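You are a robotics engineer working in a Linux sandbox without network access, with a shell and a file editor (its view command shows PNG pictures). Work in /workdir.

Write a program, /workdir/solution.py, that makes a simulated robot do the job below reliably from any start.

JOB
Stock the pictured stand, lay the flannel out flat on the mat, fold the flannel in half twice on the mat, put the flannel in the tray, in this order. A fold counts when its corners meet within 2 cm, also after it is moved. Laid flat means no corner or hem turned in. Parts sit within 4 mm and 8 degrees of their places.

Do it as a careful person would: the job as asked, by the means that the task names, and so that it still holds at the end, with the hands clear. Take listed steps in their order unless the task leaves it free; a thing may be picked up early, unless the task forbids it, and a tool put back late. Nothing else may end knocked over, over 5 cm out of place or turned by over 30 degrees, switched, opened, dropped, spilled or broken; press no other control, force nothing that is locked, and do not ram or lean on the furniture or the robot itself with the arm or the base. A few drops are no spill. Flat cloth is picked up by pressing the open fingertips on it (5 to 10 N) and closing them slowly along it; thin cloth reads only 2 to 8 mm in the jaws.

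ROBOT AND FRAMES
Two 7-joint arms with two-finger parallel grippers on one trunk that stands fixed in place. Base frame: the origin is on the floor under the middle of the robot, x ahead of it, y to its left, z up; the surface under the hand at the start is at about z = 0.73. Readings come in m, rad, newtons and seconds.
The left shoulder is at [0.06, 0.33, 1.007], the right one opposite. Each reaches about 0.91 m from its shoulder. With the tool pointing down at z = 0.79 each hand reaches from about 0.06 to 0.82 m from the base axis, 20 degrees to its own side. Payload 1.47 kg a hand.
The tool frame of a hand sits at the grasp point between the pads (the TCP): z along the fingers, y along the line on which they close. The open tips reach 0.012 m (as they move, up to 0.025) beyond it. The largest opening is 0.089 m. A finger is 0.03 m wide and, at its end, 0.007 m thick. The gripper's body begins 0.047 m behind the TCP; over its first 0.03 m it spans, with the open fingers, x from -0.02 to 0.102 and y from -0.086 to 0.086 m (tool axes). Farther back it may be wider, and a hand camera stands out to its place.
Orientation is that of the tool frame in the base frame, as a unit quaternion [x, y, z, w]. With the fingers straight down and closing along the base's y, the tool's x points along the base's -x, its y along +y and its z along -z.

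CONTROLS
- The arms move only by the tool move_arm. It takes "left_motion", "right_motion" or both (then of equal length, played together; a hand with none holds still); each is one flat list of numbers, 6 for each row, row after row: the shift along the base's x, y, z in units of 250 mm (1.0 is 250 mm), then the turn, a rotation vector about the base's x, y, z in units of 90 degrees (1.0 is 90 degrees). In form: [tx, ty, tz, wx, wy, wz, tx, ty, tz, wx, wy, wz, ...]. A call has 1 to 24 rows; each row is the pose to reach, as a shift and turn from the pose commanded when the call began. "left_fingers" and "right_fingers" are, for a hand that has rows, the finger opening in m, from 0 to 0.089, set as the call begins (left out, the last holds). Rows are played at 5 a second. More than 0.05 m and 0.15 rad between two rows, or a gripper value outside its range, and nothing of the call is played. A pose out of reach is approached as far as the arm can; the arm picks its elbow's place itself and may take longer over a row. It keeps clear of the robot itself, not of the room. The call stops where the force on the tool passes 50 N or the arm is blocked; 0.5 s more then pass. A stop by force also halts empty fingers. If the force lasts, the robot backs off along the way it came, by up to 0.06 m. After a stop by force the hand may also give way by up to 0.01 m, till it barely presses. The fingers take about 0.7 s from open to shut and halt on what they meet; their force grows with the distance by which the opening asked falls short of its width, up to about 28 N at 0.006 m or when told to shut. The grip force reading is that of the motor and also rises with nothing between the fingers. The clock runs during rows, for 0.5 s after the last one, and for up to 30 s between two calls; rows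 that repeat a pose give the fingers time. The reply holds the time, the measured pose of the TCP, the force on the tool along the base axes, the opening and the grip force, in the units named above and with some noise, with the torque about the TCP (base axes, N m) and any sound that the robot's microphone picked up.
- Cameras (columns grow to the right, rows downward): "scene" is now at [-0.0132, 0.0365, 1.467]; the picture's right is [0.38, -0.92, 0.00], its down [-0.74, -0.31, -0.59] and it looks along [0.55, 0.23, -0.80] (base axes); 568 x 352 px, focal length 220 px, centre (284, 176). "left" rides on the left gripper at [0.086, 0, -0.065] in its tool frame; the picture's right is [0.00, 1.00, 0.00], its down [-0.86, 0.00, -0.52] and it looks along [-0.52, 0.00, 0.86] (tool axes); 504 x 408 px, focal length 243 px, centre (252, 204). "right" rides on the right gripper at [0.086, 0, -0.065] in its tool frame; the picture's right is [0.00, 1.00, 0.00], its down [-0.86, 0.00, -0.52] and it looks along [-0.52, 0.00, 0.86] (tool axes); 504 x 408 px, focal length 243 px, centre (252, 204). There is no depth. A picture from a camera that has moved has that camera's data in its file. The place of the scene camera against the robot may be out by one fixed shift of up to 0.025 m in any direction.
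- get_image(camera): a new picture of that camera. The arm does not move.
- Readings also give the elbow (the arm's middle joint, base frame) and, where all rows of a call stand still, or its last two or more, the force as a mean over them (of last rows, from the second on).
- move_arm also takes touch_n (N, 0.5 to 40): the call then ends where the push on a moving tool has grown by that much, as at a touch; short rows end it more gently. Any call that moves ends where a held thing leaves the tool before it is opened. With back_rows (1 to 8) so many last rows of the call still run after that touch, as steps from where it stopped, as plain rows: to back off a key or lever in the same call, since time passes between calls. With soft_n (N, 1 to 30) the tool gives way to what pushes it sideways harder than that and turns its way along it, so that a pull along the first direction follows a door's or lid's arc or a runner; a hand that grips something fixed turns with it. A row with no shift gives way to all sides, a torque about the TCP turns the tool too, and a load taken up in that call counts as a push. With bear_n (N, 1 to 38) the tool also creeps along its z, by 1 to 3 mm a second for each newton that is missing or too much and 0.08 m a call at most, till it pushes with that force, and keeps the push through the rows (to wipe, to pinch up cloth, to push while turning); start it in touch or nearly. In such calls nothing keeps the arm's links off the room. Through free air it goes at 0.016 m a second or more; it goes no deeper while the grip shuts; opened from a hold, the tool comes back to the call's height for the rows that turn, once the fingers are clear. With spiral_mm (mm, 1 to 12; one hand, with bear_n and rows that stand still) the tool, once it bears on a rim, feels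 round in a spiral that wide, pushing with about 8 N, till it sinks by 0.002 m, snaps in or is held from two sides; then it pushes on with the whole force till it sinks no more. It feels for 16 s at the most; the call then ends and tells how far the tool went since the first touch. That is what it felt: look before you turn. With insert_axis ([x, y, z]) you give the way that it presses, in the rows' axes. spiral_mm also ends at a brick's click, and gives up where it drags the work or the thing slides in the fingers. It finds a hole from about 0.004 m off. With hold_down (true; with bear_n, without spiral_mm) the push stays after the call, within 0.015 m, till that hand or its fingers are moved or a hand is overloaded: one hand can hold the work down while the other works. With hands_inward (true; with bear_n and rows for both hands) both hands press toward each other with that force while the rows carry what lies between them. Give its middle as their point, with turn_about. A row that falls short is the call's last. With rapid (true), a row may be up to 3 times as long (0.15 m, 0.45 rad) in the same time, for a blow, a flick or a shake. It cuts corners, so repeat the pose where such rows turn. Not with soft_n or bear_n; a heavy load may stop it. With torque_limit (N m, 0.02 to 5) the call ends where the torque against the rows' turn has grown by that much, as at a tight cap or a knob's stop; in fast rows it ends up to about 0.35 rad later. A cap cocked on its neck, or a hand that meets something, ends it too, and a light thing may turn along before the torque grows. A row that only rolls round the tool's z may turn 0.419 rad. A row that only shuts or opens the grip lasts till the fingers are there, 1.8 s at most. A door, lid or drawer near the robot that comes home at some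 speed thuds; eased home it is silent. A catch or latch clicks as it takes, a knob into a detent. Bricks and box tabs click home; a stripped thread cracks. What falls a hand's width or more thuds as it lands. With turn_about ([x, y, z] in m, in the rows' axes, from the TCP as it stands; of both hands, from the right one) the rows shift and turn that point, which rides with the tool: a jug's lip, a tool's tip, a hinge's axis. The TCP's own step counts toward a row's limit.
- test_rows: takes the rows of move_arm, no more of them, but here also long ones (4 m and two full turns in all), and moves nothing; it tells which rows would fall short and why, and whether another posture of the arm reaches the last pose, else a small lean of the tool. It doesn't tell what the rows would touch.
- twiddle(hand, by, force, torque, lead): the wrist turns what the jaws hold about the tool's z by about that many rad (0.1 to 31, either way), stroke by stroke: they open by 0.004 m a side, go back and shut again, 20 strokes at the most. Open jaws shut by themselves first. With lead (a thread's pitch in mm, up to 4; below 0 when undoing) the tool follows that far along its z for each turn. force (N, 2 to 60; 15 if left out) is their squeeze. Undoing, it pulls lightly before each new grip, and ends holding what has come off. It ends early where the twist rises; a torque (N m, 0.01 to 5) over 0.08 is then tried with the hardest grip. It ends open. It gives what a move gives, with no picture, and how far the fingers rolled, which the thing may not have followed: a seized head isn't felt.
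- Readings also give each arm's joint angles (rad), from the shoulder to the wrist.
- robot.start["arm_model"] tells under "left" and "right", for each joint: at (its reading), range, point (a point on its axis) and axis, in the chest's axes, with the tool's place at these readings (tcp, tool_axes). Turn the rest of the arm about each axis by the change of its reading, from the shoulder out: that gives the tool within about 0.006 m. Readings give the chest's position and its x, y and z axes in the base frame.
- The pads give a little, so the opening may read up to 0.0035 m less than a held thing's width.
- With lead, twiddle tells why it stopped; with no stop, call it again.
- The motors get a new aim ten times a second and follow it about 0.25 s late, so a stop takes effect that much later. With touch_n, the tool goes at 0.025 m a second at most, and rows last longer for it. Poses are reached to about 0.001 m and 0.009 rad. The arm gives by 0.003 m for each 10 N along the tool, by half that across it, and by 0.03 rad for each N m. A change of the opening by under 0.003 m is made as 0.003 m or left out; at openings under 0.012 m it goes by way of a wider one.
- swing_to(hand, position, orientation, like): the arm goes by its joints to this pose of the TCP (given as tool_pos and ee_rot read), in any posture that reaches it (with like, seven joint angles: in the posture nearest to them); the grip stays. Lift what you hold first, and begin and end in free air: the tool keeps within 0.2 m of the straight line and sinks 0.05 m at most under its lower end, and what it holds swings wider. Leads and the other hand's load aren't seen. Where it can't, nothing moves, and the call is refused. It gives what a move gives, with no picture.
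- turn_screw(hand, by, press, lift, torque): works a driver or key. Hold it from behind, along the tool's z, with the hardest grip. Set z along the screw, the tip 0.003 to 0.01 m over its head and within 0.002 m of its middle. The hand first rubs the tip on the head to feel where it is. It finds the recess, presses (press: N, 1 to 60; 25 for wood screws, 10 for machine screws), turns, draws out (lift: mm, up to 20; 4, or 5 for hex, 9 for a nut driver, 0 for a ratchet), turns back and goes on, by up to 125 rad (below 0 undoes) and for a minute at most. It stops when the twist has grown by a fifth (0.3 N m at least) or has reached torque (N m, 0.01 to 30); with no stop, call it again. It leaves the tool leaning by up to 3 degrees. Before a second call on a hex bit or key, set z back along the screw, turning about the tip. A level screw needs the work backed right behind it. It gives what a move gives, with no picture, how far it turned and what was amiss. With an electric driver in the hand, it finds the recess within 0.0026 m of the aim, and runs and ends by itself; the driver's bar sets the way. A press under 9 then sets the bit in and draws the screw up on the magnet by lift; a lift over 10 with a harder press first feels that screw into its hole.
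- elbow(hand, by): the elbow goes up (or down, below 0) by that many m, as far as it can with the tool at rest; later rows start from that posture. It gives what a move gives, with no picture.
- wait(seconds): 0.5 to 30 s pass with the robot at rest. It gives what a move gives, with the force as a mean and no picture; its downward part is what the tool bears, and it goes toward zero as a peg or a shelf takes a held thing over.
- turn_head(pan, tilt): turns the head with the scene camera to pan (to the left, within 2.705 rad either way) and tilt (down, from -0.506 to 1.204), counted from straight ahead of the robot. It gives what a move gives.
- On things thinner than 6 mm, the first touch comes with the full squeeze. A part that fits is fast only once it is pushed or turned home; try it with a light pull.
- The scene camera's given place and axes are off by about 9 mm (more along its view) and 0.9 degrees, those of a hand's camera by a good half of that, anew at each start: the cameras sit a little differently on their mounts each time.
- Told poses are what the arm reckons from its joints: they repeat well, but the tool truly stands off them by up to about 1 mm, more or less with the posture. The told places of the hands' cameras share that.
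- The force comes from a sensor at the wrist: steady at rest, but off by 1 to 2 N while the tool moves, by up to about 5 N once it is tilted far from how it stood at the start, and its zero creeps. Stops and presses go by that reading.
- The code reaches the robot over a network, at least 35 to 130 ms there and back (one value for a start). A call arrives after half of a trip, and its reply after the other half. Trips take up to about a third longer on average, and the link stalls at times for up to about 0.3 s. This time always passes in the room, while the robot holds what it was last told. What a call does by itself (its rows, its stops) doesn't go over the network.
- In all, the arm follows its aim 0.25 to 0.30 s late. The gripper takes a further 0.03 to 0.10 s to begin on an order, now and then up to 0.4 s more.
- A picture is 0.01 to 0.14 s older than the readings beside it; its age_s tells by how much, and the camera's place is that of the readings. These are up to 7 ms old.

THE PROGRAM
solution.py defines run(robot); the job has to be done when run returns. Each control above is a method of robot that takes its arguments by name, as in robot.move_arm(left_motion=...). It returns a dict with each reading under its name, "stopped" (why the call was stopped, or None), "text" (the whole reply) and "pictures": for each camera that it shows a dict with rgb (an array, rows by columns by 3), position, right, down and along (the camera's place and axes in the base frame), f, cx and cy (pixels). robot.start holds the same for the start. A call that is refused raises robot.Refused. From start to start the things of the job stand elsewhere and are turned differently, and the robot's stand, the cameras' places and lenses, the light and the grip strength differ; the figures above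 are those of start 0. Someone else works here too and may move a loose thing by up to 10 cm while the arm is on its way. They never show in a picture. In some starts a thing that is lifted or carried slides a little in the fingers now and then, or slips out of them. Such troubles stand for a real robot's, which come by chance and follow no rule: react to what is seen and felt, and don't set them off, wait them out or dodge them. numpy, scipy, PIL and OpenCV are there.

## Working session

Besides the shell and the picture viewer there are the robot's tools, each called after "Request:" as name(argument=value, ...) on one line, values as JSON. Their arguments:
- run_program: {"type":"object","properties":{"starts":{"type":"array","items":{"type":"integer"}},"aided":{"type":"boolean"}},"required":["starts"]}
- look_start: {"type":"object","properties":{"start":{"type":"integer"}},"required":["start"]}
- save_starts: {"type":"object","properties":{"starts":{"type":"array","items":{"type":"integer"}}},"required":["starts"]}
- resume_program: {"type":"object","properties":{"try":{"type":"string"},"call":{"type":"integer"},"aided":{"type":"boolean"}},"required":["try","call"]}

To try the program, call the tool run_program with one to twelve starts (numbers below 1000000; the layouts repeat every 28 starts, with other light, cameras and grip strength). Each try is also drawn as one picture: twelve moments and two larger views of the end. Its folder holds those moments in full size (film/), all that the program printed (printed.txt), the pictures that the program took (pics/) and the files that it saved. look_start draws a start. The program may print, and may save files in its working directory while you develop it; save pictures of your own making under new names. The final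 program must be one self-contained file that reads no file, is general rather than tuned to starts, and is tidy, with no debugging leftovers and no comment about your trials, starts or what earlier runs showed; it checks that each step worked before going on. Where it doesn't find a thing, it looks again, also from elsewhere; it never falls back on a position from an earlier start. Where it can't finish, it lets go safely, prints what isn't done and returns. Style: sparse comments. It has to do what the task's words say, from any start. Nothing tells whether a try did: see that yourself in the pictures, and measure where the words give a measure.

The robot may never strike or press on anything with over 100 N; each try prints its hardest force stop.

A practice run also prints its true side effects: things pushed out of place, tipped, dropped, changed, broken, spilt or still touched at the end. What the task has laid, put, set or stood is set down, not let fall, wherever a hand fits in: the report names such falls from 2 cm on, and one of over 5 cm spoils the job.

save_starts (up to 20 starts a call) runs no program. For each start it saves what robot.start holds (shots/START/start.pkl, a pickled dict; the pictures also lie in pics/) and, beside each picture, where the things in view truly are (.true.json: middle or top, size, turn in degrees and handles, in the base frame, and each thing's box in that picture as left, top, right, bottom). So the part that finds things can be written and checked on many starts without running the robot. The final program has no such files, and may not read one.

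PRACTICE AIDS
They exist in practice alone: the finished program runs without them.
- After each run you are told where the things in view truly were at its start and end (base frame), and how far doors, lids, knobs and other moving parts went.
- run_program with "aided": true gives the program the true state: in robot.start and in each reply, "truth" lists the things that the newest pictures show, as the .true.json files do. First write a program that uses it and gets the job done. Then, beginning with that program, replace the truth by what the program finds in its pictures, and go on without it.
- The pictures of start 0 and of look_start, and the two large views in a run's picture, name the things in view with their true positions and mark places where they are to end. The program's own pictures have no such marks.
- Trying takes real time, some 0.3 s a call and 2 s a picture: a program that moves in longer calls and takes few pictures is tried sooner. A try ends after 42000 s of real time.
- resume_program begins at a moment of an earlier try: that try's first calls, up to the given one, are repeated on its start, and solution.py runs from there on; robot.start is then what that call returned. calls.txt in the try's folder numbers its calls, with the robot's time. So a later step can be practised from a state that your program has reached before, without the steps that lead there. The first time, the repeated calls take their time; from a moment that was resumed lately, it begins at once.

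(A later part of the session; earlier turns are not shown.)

View /workdir/view/a.png

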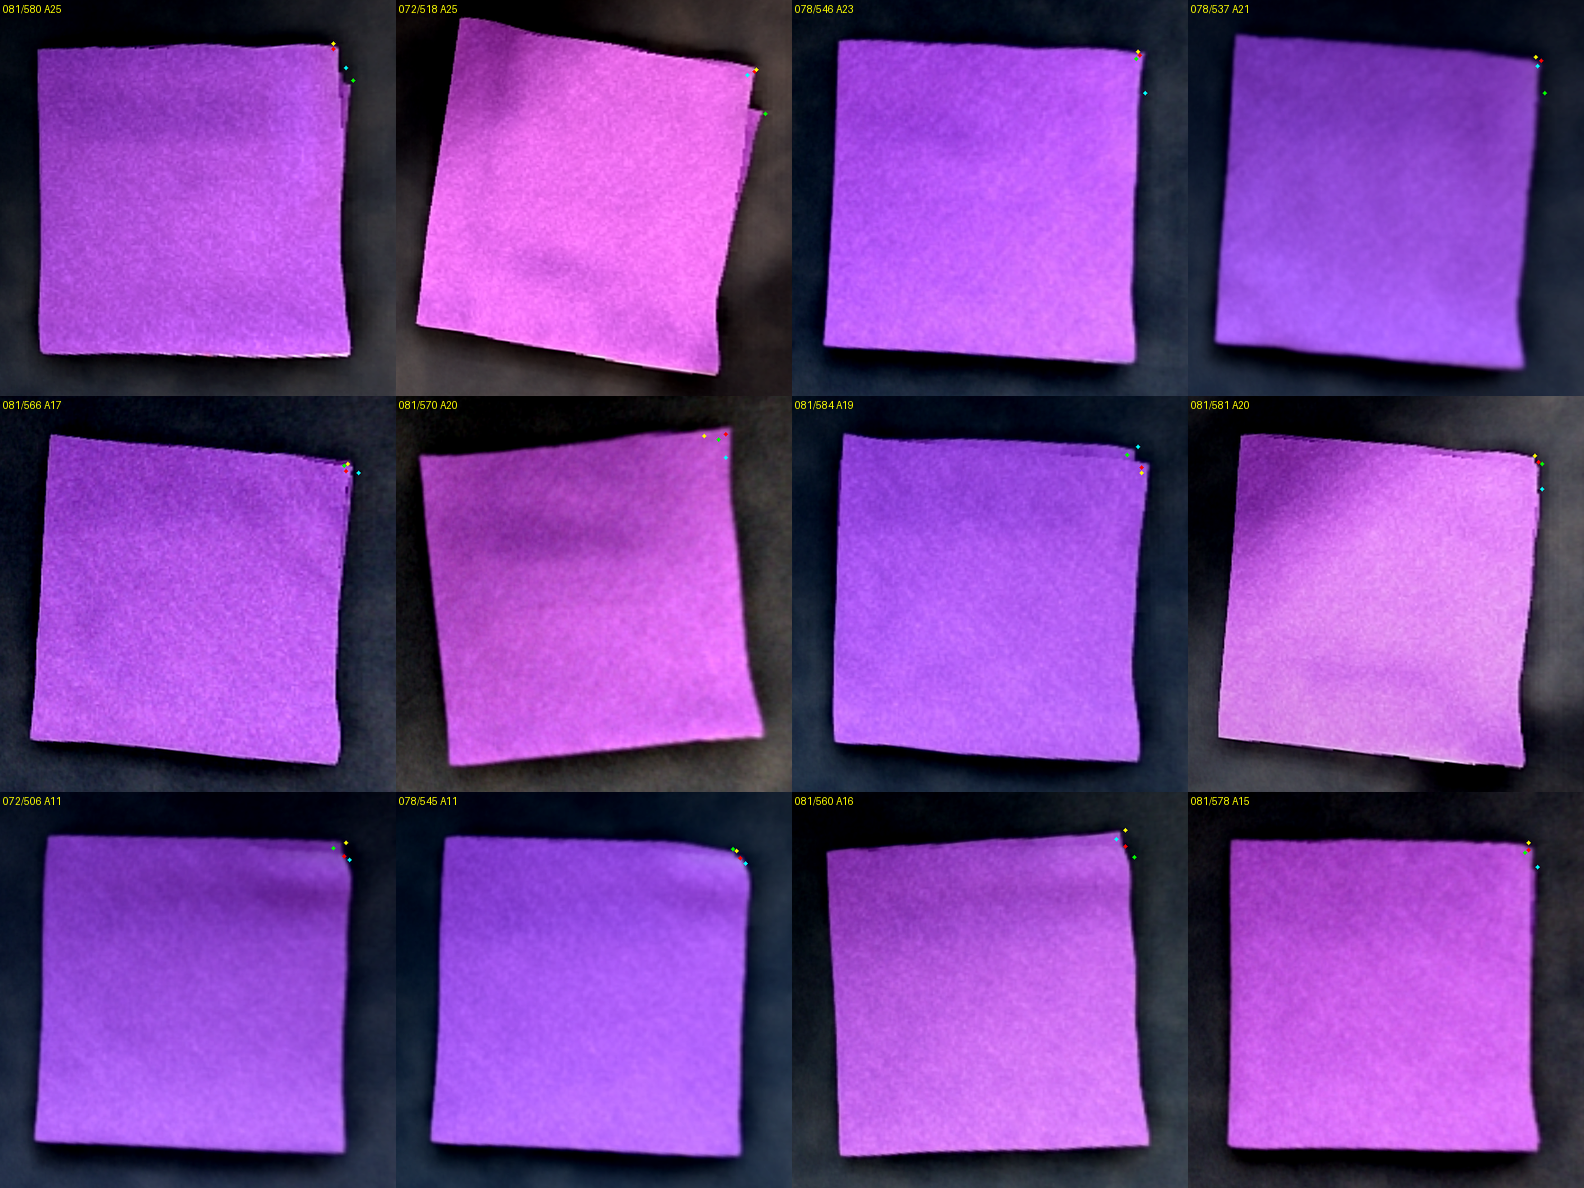

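```bash
cd /workdir && ls && ls src dev runs | head -150 && wc -l src/* && cat dev/build.sh
```

```text
dev
pics
runs
shots
solution.py
src
start0
view
dev:
base0.py
build.sh
clash.py
corner_pics.py
corners.py
cu.py
curl.py
devtools.py
e70.py
eval_parts.py
exp_c1.py
exp_c10.py
exp_c11.py
exp_c12.py
exp_c2.py
exp_c3.py
exp_c4.py
exp_c5.py
exp_c6.py
exp_c7.py
exp_c8.py
exp_c9.py
exp_cloth.py
exp_l1.py
exp_l2.py
exp_l3.py
exp_l4.py
exp_l5.py
exp_l6.py
exp_l7.py
exp_l8.py
exp_l9.py
exp_s2.py
exp_stock.py
exp_survey.py
f1.py
f2.py
f2b.py
f2c.py
f2pics.py
f3.py
final_070.py
flats.py
flats2.py
hist.py
lab.py
lab_a.py
lab_b.py
lab_c.py
lab_m1.py
lab_m2.py
lab_m3.py
lab_m4.py
lab_m5.py
lab_m6.py
lab_m7.py
lab_m8.py
lab_n1.py
lab_p1.py
lab_q1.py
lab_r1.py
lab_r2.py
lab_r2_run.py
labpics.py
layers.py
lg.sh
lib.py
mont.py
nest.py
ortho.py
packs.py
par.py
par2.py
pick.py
plan_pic.py
pm.py
q1.py
q2.py
q3.py
q4.py
q5.py
q6.py
q7.py
r1.py
r2.py
r3.py
repinch.py
rooms.py
s1.py
s2.py
s3.py
shear.py
src_v1
src_v10
src_v11
src_v12
src_v13
src_v14
src_v2
src_v3
src_v4
src_v5
src_v5b
src_v6
src_v7
src_v8
src_v9
strip.py
sub.py
t_blk2.py
t_blk3.py
t_block.py
t_choose.py
t_cloth.py
t_elbow.py
t_flip.py
t_flip2.py
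t_mat.py
t_mock.py
t_mock10.py
t_mock11.py
t_mock12.py
t_mock6.py
t_mock7.py
t_mock8.py
t_mock9.py
t_plan.py
t_restow.py
t_ret.py
t_stand.py
t_stow.py
tagpics.py
tops.py
tune.py
z2.sh
zoom.py
zt.py

runs:
003_start3
004_start3
005_start17
005_start2
005_start20
005_start3
006_start114
006_start142
006_start2
006_start30
   289 src/10_core.py
   127 src/20_view.py
   352 src/25_shape.py
   143 src/28_bench.py
   441 src/30_stand.py
   161 src/40_outline.py
   125 src/45_room.py
   617 src/50_cloth.py
    22 src/90_main.py
  2277 total
#!/bin/bash
# build.sh -> final program (dbg lines stripped);  build.sh exp.py -> dev program
cd /workdir
if [ -z "$1" ]; then cat src/*.py | grep -vE '^\s*dbg(_look)?\(' > solution.py; else cat src/*.py dev/devtools.py "$@" > solution.py; fi
python3 -c "import ast;ast.parse(open('solution.py').read())"
```

```bash
cd /workdir && cat src/90_main.py
```

```text
# ---------------------------------------------------------------- the job

def run(robot):
    bench = Bench(Rig(robot))
    try:
        bench.survey()
    except Exception as trouble:
        print(f"Neither the stand nor the flannel is done: {trouble}.")
        return
    for worker, undone in ((Stocker(bench), "The stand is not fully stocked"), (Folder(bench), "The flannel is not folded and in the tray")):
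        try:
            worker.run()
        except Exception as trouble:
            print(f"{undone}: {trouble}.")
            dbg(__import__("traceback").format_exc()[-900:])
            bench.bumps = 0
            with contextlib.suppress(Trouble, robot.Refused):
                worker.let_go()
    with contextlib.suppress(Trouble, robot.Refused):
        for hand in HANDS:
            bench.park(hand)
```

```bash
cd /workdir && cat src/50_cloth.py | sed -n 1,330p
```

```text
# ---------------------------------------------------------------- handling the flannel

# depth: how far in from a hem or crease the cloth is held. overlap: how far in from its side. gap, gathered: the openings
# between which the pressed fingers gather a ridge. drift: how far the hand moves inward meanwhile, so that the outer finger
# sweeps an edge up. tilt: sets both fingertips down. press: the push. rise: how far the hand lifts off before it shuts.
# top: the cloth's height. least: what the shut jaws read with all layers in them. hang: how far the cloth hangs from them.
# sweep: how far it is stroked flat when let go.
Bite = namedtuple("Bite", "depth overlap gap gathered drift tilt press rise top least hang sweep")
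HEM = Bite(0.034, 0.012, 0.044, 0.012, 0.016, 0.02, 6, 0, 0.002, 0.0015, 0.301, 0.06)
TOP_LAYER = HEM._replace(gap=0.04, drift=0, tilt=0, press=5, top=0.004)
SHEET = Bite(0.018, 0.012, 0.048, 0.022, 0, 0, 6, 0.006, 0.002, 0.0018, 0.1495, 0)
CREASE = Bite(0.018, 0.01, 0.052, 0.026, 0, 0, 8, 0.0075, 0.004, 0.003, 0.1495, 0)
LAYERS = Bite(0.026, 0.017, 0.05, 0.01, 0, 0, 0, 0, 0.004, 0.00415, 0.1415, 0)
PACKET = Bite(0.036, 0.012, 0.048, 0.012, 0.018, 0.04, 7, 0, 0.007, 0.003, 0.1495, 0)
LEANS = sorted(grid(np.linspace(-0.7, 0.7, 15), np.linspace(-0.4, 0.4, 9)), key=lambda lean: lean ** 2 @ [1, 3])
Stop = namedtuple("Stop", "place height yaw")
Spot = namedtuple("Spot", "middle way run_up")
Step = namedtuple("Step", "do worked repeatable height top name")


class Pinch(namedtuple("Pinch", "hand mark offset inset yaw inward bite cost")):
    """A pinch beside a mark, which is a point of the flannel's outline."""

    @staticmethod
    def across(hand, mark, along, inward, bite, turn, inset=0.0):
        offset = inward * (bite.depth - bite.gap / 2) * (bite.drift > 0) + along * (bite.overlap + inset)
        yaw = wrap(angle_of(along) + turn, azimuth(hand, mark + offset) - PI)
        return Pinch(hand, mark, offset, inset, yaw, inward, bite, min(1.0, 3 * abs(turn)) + 20 * inset)

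    @property
    def held(self):
        return self.mark + self.offset + self.inward * self.bite.drift

    def with_bite(self, **changes):
        return self._replace(bite=self.bite._replace(**changes))

    def pose(self, z):
        return Pose.by_point(vec(self.mark + self.offset, z), self.yaw, self.inward * self.bite.tilt)


def abreast(middle, facing, span):
    """The places of the two hands side by side."""
    return {hand: middle + side * span / 2 * left_of(heading(facing)) for hand, side in zip(HANDS, (1, -1))}


def trailing(length, run_up, floor=0.0):
    """How far short of their last place, and how high, the hands pass as they lay down cloth that hangs by length.
    The lower hem touches down at a glancing angle, so that it is dragged out straight and not turned under."""
    room = min(1.0, run_up / 0.08)
    return [(length + run_up, length + 0.04), (length + run_up, length + 0.006 * room), (length - 0.025, length - 0.011 - 0.008 * room),
            (0.03, floor + 0.035), (0.012, floor + 0.016), (0, floor + 0.008)]


class Hands:
    """Pinches, carries and lets go of cloth."""

    def __init__(self, bench):
        self.bench, self.rig = bench, bench.rig
        self.holding, self.missed, self.touched = {}, [], False

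    # ---- planning

    def lack(self, hand, pose, gap):
        """By how much reach and room fall short at a pose, in m."""
        elbow_room = norm((pose.point([0, 0, -0.25]) - SHOULDER[hand])[:2]) - 0.225
        slacks = [reach_slack(hand, pose) - 0.012, elbow_room, 0.08 * (wrist_slack(hand, pose) - 0.28),
                  3 * self.bench.hand_room(pose, gap, 0, floor=TABLE - 0.005)]
        return -sum(min(0, slack) for slack in slacks)

    def strain(self, pinch):
        """How awkward a pinch is: more so over the board's edge or where one has missed, impossible over the tray's rim."""
        pose, partner = pinch.pose(self.bench.support(pinch.held) + 0.005), other_hand(pinch.hand)
        swept = pose.point(grid((-0.017, 0, 0.017), np.linspace(-1, 1, 9) * (pinch.bite.gap / 2 + 0.009), [tip_reach(0)]))
        tray, board, lack = self.bench[TRAY].inset(swept), self.bench[BOARD].inset(swept), self.lack(pinch.hand, pose, pinch.bite.gap)
        if lack > 0.008 or tray.min() < 0.004 and tray.max() > 0 or partner in self.holding and apart(pose, self.rig.aim[partner]) < 0.008:
            return np.inf
        misses = sum(norm(pinch.held - other.held) < 0.03 and abs(wrap(pinch.yaw - other.yaw, 0, PI)) < 0.3 for other in self.missed)
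        return pinch.cost + 0.6 * misses + 100 * lack + 2 * (board.min() < 0 < board.max())

    def posture(self, hand, stop, way):
        """The most upright pose for a stop, leaning along the way rather than aside, with its cost."""
        best = (np.inf, None)
        for ahead, aside in LEANS:
            cost = ahead ** 2 + 3 * aside ** 2
            if cost > best[0]:
                break
            height = TABLE + stop.height + 0.017 * (abs(ahead) + abs(aside))
            pose = Pose.by_point(vec(stop.place, height), stop.yaw, ahead * way + aside * left_of(way))
            best = min(best, (cost + 200 * self.lack(hand, pose, 0.028), pose), key=lambda option: option[0])
        crossed = max(0, -stop.place[1] * np.sign(SHOULDER[hand][1]) - 0.3)
        return best[0] + 8 * crossed, best[1]

    def routes(self, stops, way):
        """The hands' poses for their stops, and how awkward they are at the worst."""
        postures = {hand: [self.posture(hand, stop, way) for stop in stops[hand]] for hand in stops}
        routes = {hand: [pose for _, pose in postures[hand]] for hand in stops}
        crowding = max(max(0, 0.012 - apart(a, b)) for a, b in zip(*routes.values())) if len(routes) > 1 else 0
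        return routes, sum(max(cost for cost, _ in postures[hand]) for hand in stops) + 1000 * crowding

    def best_pair(self, options, stops_of, way, limit):
        """The easiest pair of pinches, of each hand's options, with which the stops can be reached; with its cost."""
        rated = [[(self.strain(pinch), pinch) for pinch in options[hand]] for hand in HANDS]
        best = (limit, None)
        for (first, left), (second, right) in sorted(itertools.product(*rated), key=lambda pair: pair[0][0] + pair[1][0])[:12]:
            if first + second >= best[0]:
                break
            pair = {"left": left, "right": right}
            best = min(best, (first + second + self.routes(stops_of(pair), way)[1], pair), key=lambda option: option[0])
        return best

    # ---- handling

    def holds(self):
        """Whether each hand that had cloth still has it."""
        kept = {hand: pinch for hand, pinch in self.holding.items() if self.rig.gap(hand) > 0.001}
        whole, self.holding = len(kept) == len(self.holding), kept
        return whole

    def tips(self, hand):
        return self.rig.pose(hand).point([0, 0, tip_reach(0)])

    def hover(self, pinch):
        arrived = self.bench.travel(pinch.hand, pinch.pose(self.bench.support(pinch.held) + 0.06), fingers=pinch.bite.gap)
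        if arrived:
            self.rig.raise_elbow(pinch.hand)
        else:
            self.missed.append(pinch)
        return arrived

    def press(self, pinches):
        """Sets the open fingertips on the cloth. Returns whether they bear on it."""
        rig, force, self.touched = self.rig, max(pinch.bite.press for pinch in pinches), True
        rig.move({pinch.hand: [pinch.pose(self.bench.support(pinch.held) + pinch.bite.top + 0.003)] for pinch in pinches}, step=0.012, rest=1)
        return self.bear([pinch.hand for pinch in pinches], force)

    def bear(self, hands, force):
        return any(self.rig.stay(hands, 7, bear_n=force) and all(self.rig.force(hand)[2] > 0.4 * force for hand in hands) for _ in range(3))

    def tilt_down(self, pinch):
        """Tilts a hand that presses on a heap of cloth till its outer finger touches the ground beside it."""
        rig, hand, gap = self.rig, pinch.hand, pinch.bite.gap
        for _ in range(2):
            ends = rig.pose(hand).point(grid([0], (-gap / 2 - 0.003, gap / 2 + 0.003), [tip_reach(gap)]))
            aloft = ends[:, 2].min() - self.bench.support(pinch.held)
            dbg("  aloft", hand, round(aloft * 1000, 1))
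            if aloft > 0.001:
                pinch = pinch.with_bite(tilt=pinch.bite.tilt + min(0.15, (aloft + 0.0005) / (gap + 0.006)))
                rig.go(hand, pinch.pose(self.tips(hand)[2]), rest=1)
                self.bear([hand], pinch.bite.press)
            else:
                break

    def close(self, pinches, bearing):
        """Closes the pressed fingers step by step and lifts a little. Returns whether each hand has caught cloth."""
        rig, bite, hands = self.rig, pinches[0].bite, [pinch.hand for pinch in pinches]
        steps = max(1, round((bite.gap - bite.gathered) / 0.008))
        for opening in np.linspace(bite.gap, bite.gathered, steps + 1)[1:]:
            if bearing:
                rig.move({pinch.hand: [rig.aim[pinch.hand].moved(vec(pinch.inward * bite.drift / steps, 0))] for pinch in pinches},
                         fingers=opening, bear_n=bite.press)
                bearing = not rig.now["stopped"]
        if bearing:
            if bite.rise:
                rig.move({hand: [rig.aim[hand].moved(bite.rise * UP)] for hand in hands}, rest=1)
            rig.stay(hands, 1, fingers=0)
            dbg("  shut", [rig.gap(hand) for hand in hands])
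            dbg_look(self, "shut", hands)
        rig.move({pinch.hand: [Pose.by_point(self.tips(pinch.hand) + 0.02 * UP, pinch.yaw)] for pinch in pinches}, step=0.008, rest=1)
        dbg("pinch", bearing, hands, [rig.gap(hand) for hand in hands])
        self.holding.update((pinch.hand, pinch) for pinch in pinches if bearing and HEM.least <= rig.gap(pinch.hand) < 0.016)
        empty = [pinch for pinch in pinches if pinch.hand not in self.holding]
        self.missed += empty
        if empty:
            rig.stay([pinch.hand for pinch in empty], 3, fingers=bite.gap)
        return not empty

    def full(self):
        """Whether each hand has a full ridge of cloth; one that jams the jaws loses its inner layers."""
        return all(pinch.bite.least < self.rig.gap(hand) < 0.0095 for hand, pinch in self.holding.items())

    def take_tip(self, pinch):
        """Goes over a tip of the flannel, follows it if it has shifted and pinches it. Returns whether the hand holds it."""
        for _ in range(4):
            if self.strain(pinch) == np.inf or not self.hover(pinch):
                break
            into = unit(pinch.held - pinch.mark)
            near = Outline(self.rig.look(pinch.hand), pinch.mark, 0.24, self.bench.support(pinch.held) - TABLE + pinch.bite.top)
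            tip = near.tip_near(pinch.mark, into)
            dbg("near", pinch.hand, None if tip is None else (tip - pinch.mark) * 1000, corner_truth(pinch.mark if tip is None else tip))
            if tip is not None and self.strain(pinch._replace(mark=tip)) < np.inf:
                pinch = pinch._replace(mark=tip)
            if near.covers(pinch.mark + pinch.offset):
                bearing = self.press([pinch])
                if bearing and pinch.bite.drift and not near.covers(pinch.mark + pinch.offset - pinch.inward * pinch.bite.gap / 2):
                    self.tilt_down(pinch)
                if self.close([pinch], bearing):
                    return True
                pinch = pinch._replace(offset=pinch.offset + 0.007 * into)
            elif near.found:
                pinch = pinch._replace(mark=near.outermost(pinch.mark, -into))
            else:
                break
        self.missed.append(pinch)
        return False

    def take_together(self, pinches):
        """Pinches with the hovering hands at once. Returns whether each holds the cloth well."""
        return self.close(pinches, self.press(pinches)) and self.full()

    def take_layers(self, crease, hems):
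        """Pinches two layers at their open hems. Lifting their crease raises a ridge in both; nearly shut fingers run down it
        to the hems and sink, which nests the outer layer on the inner one."""
        rig, hand, along, span = self.rig, hems.hand, unit(hems.held - crease.held), norm(hems.held - crease.held)

        def astride(distance, height, lean):
            return Pose.by_point(vec(crease.held + distance * along, TABLE + height), hems.yaw, -lean * along)

        def raised(height, lean=0.0):
            return Pose.by_point(vec(crease.held, TABLE + height), crease.yaw, lean * along)

        rig.go(hand, astride(0.08, 0.112, 0.5), fingers=hems.bite.gap)
        rig.go(crease.hand, raised(0.085, 0.15), step=0.008, rest=1)
        rig.go(hand, astride(0.056, 0.082, 0.5), astride(0.048, 0.059, 0.5), step=0.01, rest=1)
        rig.stay(hand, 3, fingers=hems.bite.gathered)
        for low, high, step in ((0.039, 0.085, 0.008), (0.016, 0.062, 0.005)):
            rig.move({hand: [astride(span - 0.015, low, 0.33)], crease.hand: [raised(high)]}, step=step, rest=2)
        rig.stay(hand, 1, fingers=0)
        dbg_look(self, "shut", [hand])
        dbg("pinch", True, [hand], [rig.gap(hand)])
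        self.holding[hand] = hems
        return self.holds() and self.full()

    def poise(self, pair, outline):
        """Brings both hands over their pinches. Returns whether the flannel still lies there as outlined."""
        self.bench.park("left")
        return self.hover(pair["right"]) and self.hover(pair["left"]) and outline.unmoved([self.rig.look(hand) for hand in HANDS])

    def take_both(self, pair):
        """Pinches with both poised hands. Returns whether both hold the cloth well."""
        if pair["left"].bite is not CREASE:
            return self.take_together(list(pair.values()))
        self.touched = self.take_together([pair["left"]])
        return self.touched and self.take_layers(pair["left"], pair["right"])

    def carry(self, stops, way, step, rest=0, **options):
        """Takes the held cloth through stops. Returns whether all went well."""
        done = self.rig.move(self.routes(stops, way)[0], step=step, rest=rest, **options)
        if not done and self.rig.bumped():
            self.bench.bumps += 1
        return self.holds() and (done or "touch_n" in options)

    def near_tray(self, places):
        return self.bench[TRAY].inset(np.array(places)).max() > -0.07

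    def drag(self, hand, stop, way):
        """Draws held cloth along the table, or well above the tray's rim where that is near."""
        start = stop._replace(place=self.tips(hand)[:2], yaw=self.rig.aim[hand].yaw)
        stops = [end._replace(height=0.06) for end in (start, stop)] if self.near_tray([start.place, stop.place]) else [stop]
        return self.carry({hand: stops}, way, 0.018, rest=1)

    def release(self, way, sweep=0.0):
        """Opens the hands and lifts them; with a sweep, the rear fingers first stroke the pinched hem flat."""
        rig, hands = self.rig, sorted(self.holding)
        ends = {hand: Stop(self.tips(hand)[:2], self.tips(hand)[2] - TABLE, rig.aim[hand].yaw) for hand in hands}
        middle = np.mean([end.place for end in ends.values()], 0)
        rig.stay(hands, 2, fingers=0.028)
        self.holding = {}
        strokes = [([(0.005, 0), (0.5 * sweep, -0.004), (sweep, -0.004)], 0.006)] if sweep else []
        for path, step in strokes + [([(sweep + 0.004, 0.012), (sweep + 0.012, 0.05)], 0.014)]:
            self.carry({hand: [Stop(end.place + way * ahead + 0.16 * min(ahead, sweep) * unit(end.place - middle), end.height + up, end.yaw)
                               for ahead, up in path] for hand, end in ends.items()}, way, step, rest=1)

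    def let_go(self):
        """Sets down whatever cloth the hands still hold; what hangs from them is trailed over the mat toward the robot."""
        self.holds()
        for hand in set(HANDS) - set(self.holding):
            if self.holding:
                self.rig.go(hand, self.rig.aim[hand].moved(0.03 * UP), fingers=0.03)
                self.bench.park(hand)
        if self.holding:
            pinches, mat, tips = dict(self.holding), self.bench[MAT].p, {hand: self.tips(hand) for hand in self.holding}
            middle = np.mean(list(tips.values()), 0)
            way, up = -unit(sum(pinch.inward for pinch in pinches.values())), middle[2] - TABLE
            end, path = vec(max(middle[0], mat[0] - 0.2), middle[1]), []
            if up > 0.08:
                way, end = vec(-1, 0), vec(mat[0] - 0.13, np.clip(middle[1], mat[1] - 0.05, mat[1] + 0.03))
                path.append((min(up, 0.3) - 0.02, up))
            places = {hand: tip[:2] + end - middle[:2] for hand, tip in tips.items()}
            cramped = self.near_tray(list(places.values()))
            path.append((0, 0.028 if cramped else self.bench.support(end) - TABLE + 0.012))
            self.carry({hand: [Stop(place - short * way, height, self.rig.aim[hand].yaw) for short, height in path]
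                        for hand, place in places.items()}, way, 0.025, rest=1)
            self.holding = pinches
            self.release(way, 0 if cramped else min(pinch.bite.sweep for pinch in pinches.values()) / 2)


class Folder(Hands):
    """Spreads the flannel, folds it twice and lays it in the tray."""
    HANDY = vec(0.38, 0.16)
    MOST_STEPS = 30

    def __init__(self, bench):
        super().__init__(bench)
        self.place, self.laid_edge, self.open_side = bench[MAT].p[:2], [], vec(0, 0)
        self.passes, self.repeats, self.doubts, self.stalls, self.leeway = 0, 0, 0, 0, 0.0
        self.doubled, self.snagged, self.curled = False, False, []

    def look(self, height=0.42, top=HEM.top):
        """The outline from above; where it is cut off or missing, the hand looks again from elsewhere."""
        bench, place, found = self.bench, self.place, []
        hand = "left" if place[1] > 0.03 else "right"
        bench.park(other_hand(hand))
        bench.unwind(hand)
        for attempt, shift in enumerate([(0, 0), (0, 0), (0.05, -0.15), (-0.1, 0.15), (0.1, 0.1), (-0.1, -0.1)]):
            view = bench.view_of(hand, place, height + 0.02 * min(attempt, 3), -PI / 2, 0.12)
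            outline = Outline(view, place, 0.9, bench.support(place) - TABLE + top)
            found += [outline] * bool(outline.found)
            if outline.whole and (norm(outline.middle - place) < 0.07 or attempt > 0):
                break
            place, height = outline.middle if outline.found else bench[MAT].p[:2] + shift, 0.42
            if outline.found and not outline.whole:
                place = place + 0.025 * (attempt + 1) * unit(outline.points[~outline.seen].mean(0) - place)
        if not found:
            raise Trouble("the flannel was not found")
        outline = found[-1] if found[-1].whole else max(found, key=lambda outline: outline.area)
        self.place = outline.middle
        dbg("outline %.3f uneven %.1f" % (outline.area / SIDE ** 2, 1000 * outline.unevenness()), outline.size, cloth_truth(), "fill %.3f" % (outline.area / outline.size.prod()), outline.whole)
        return outline
```

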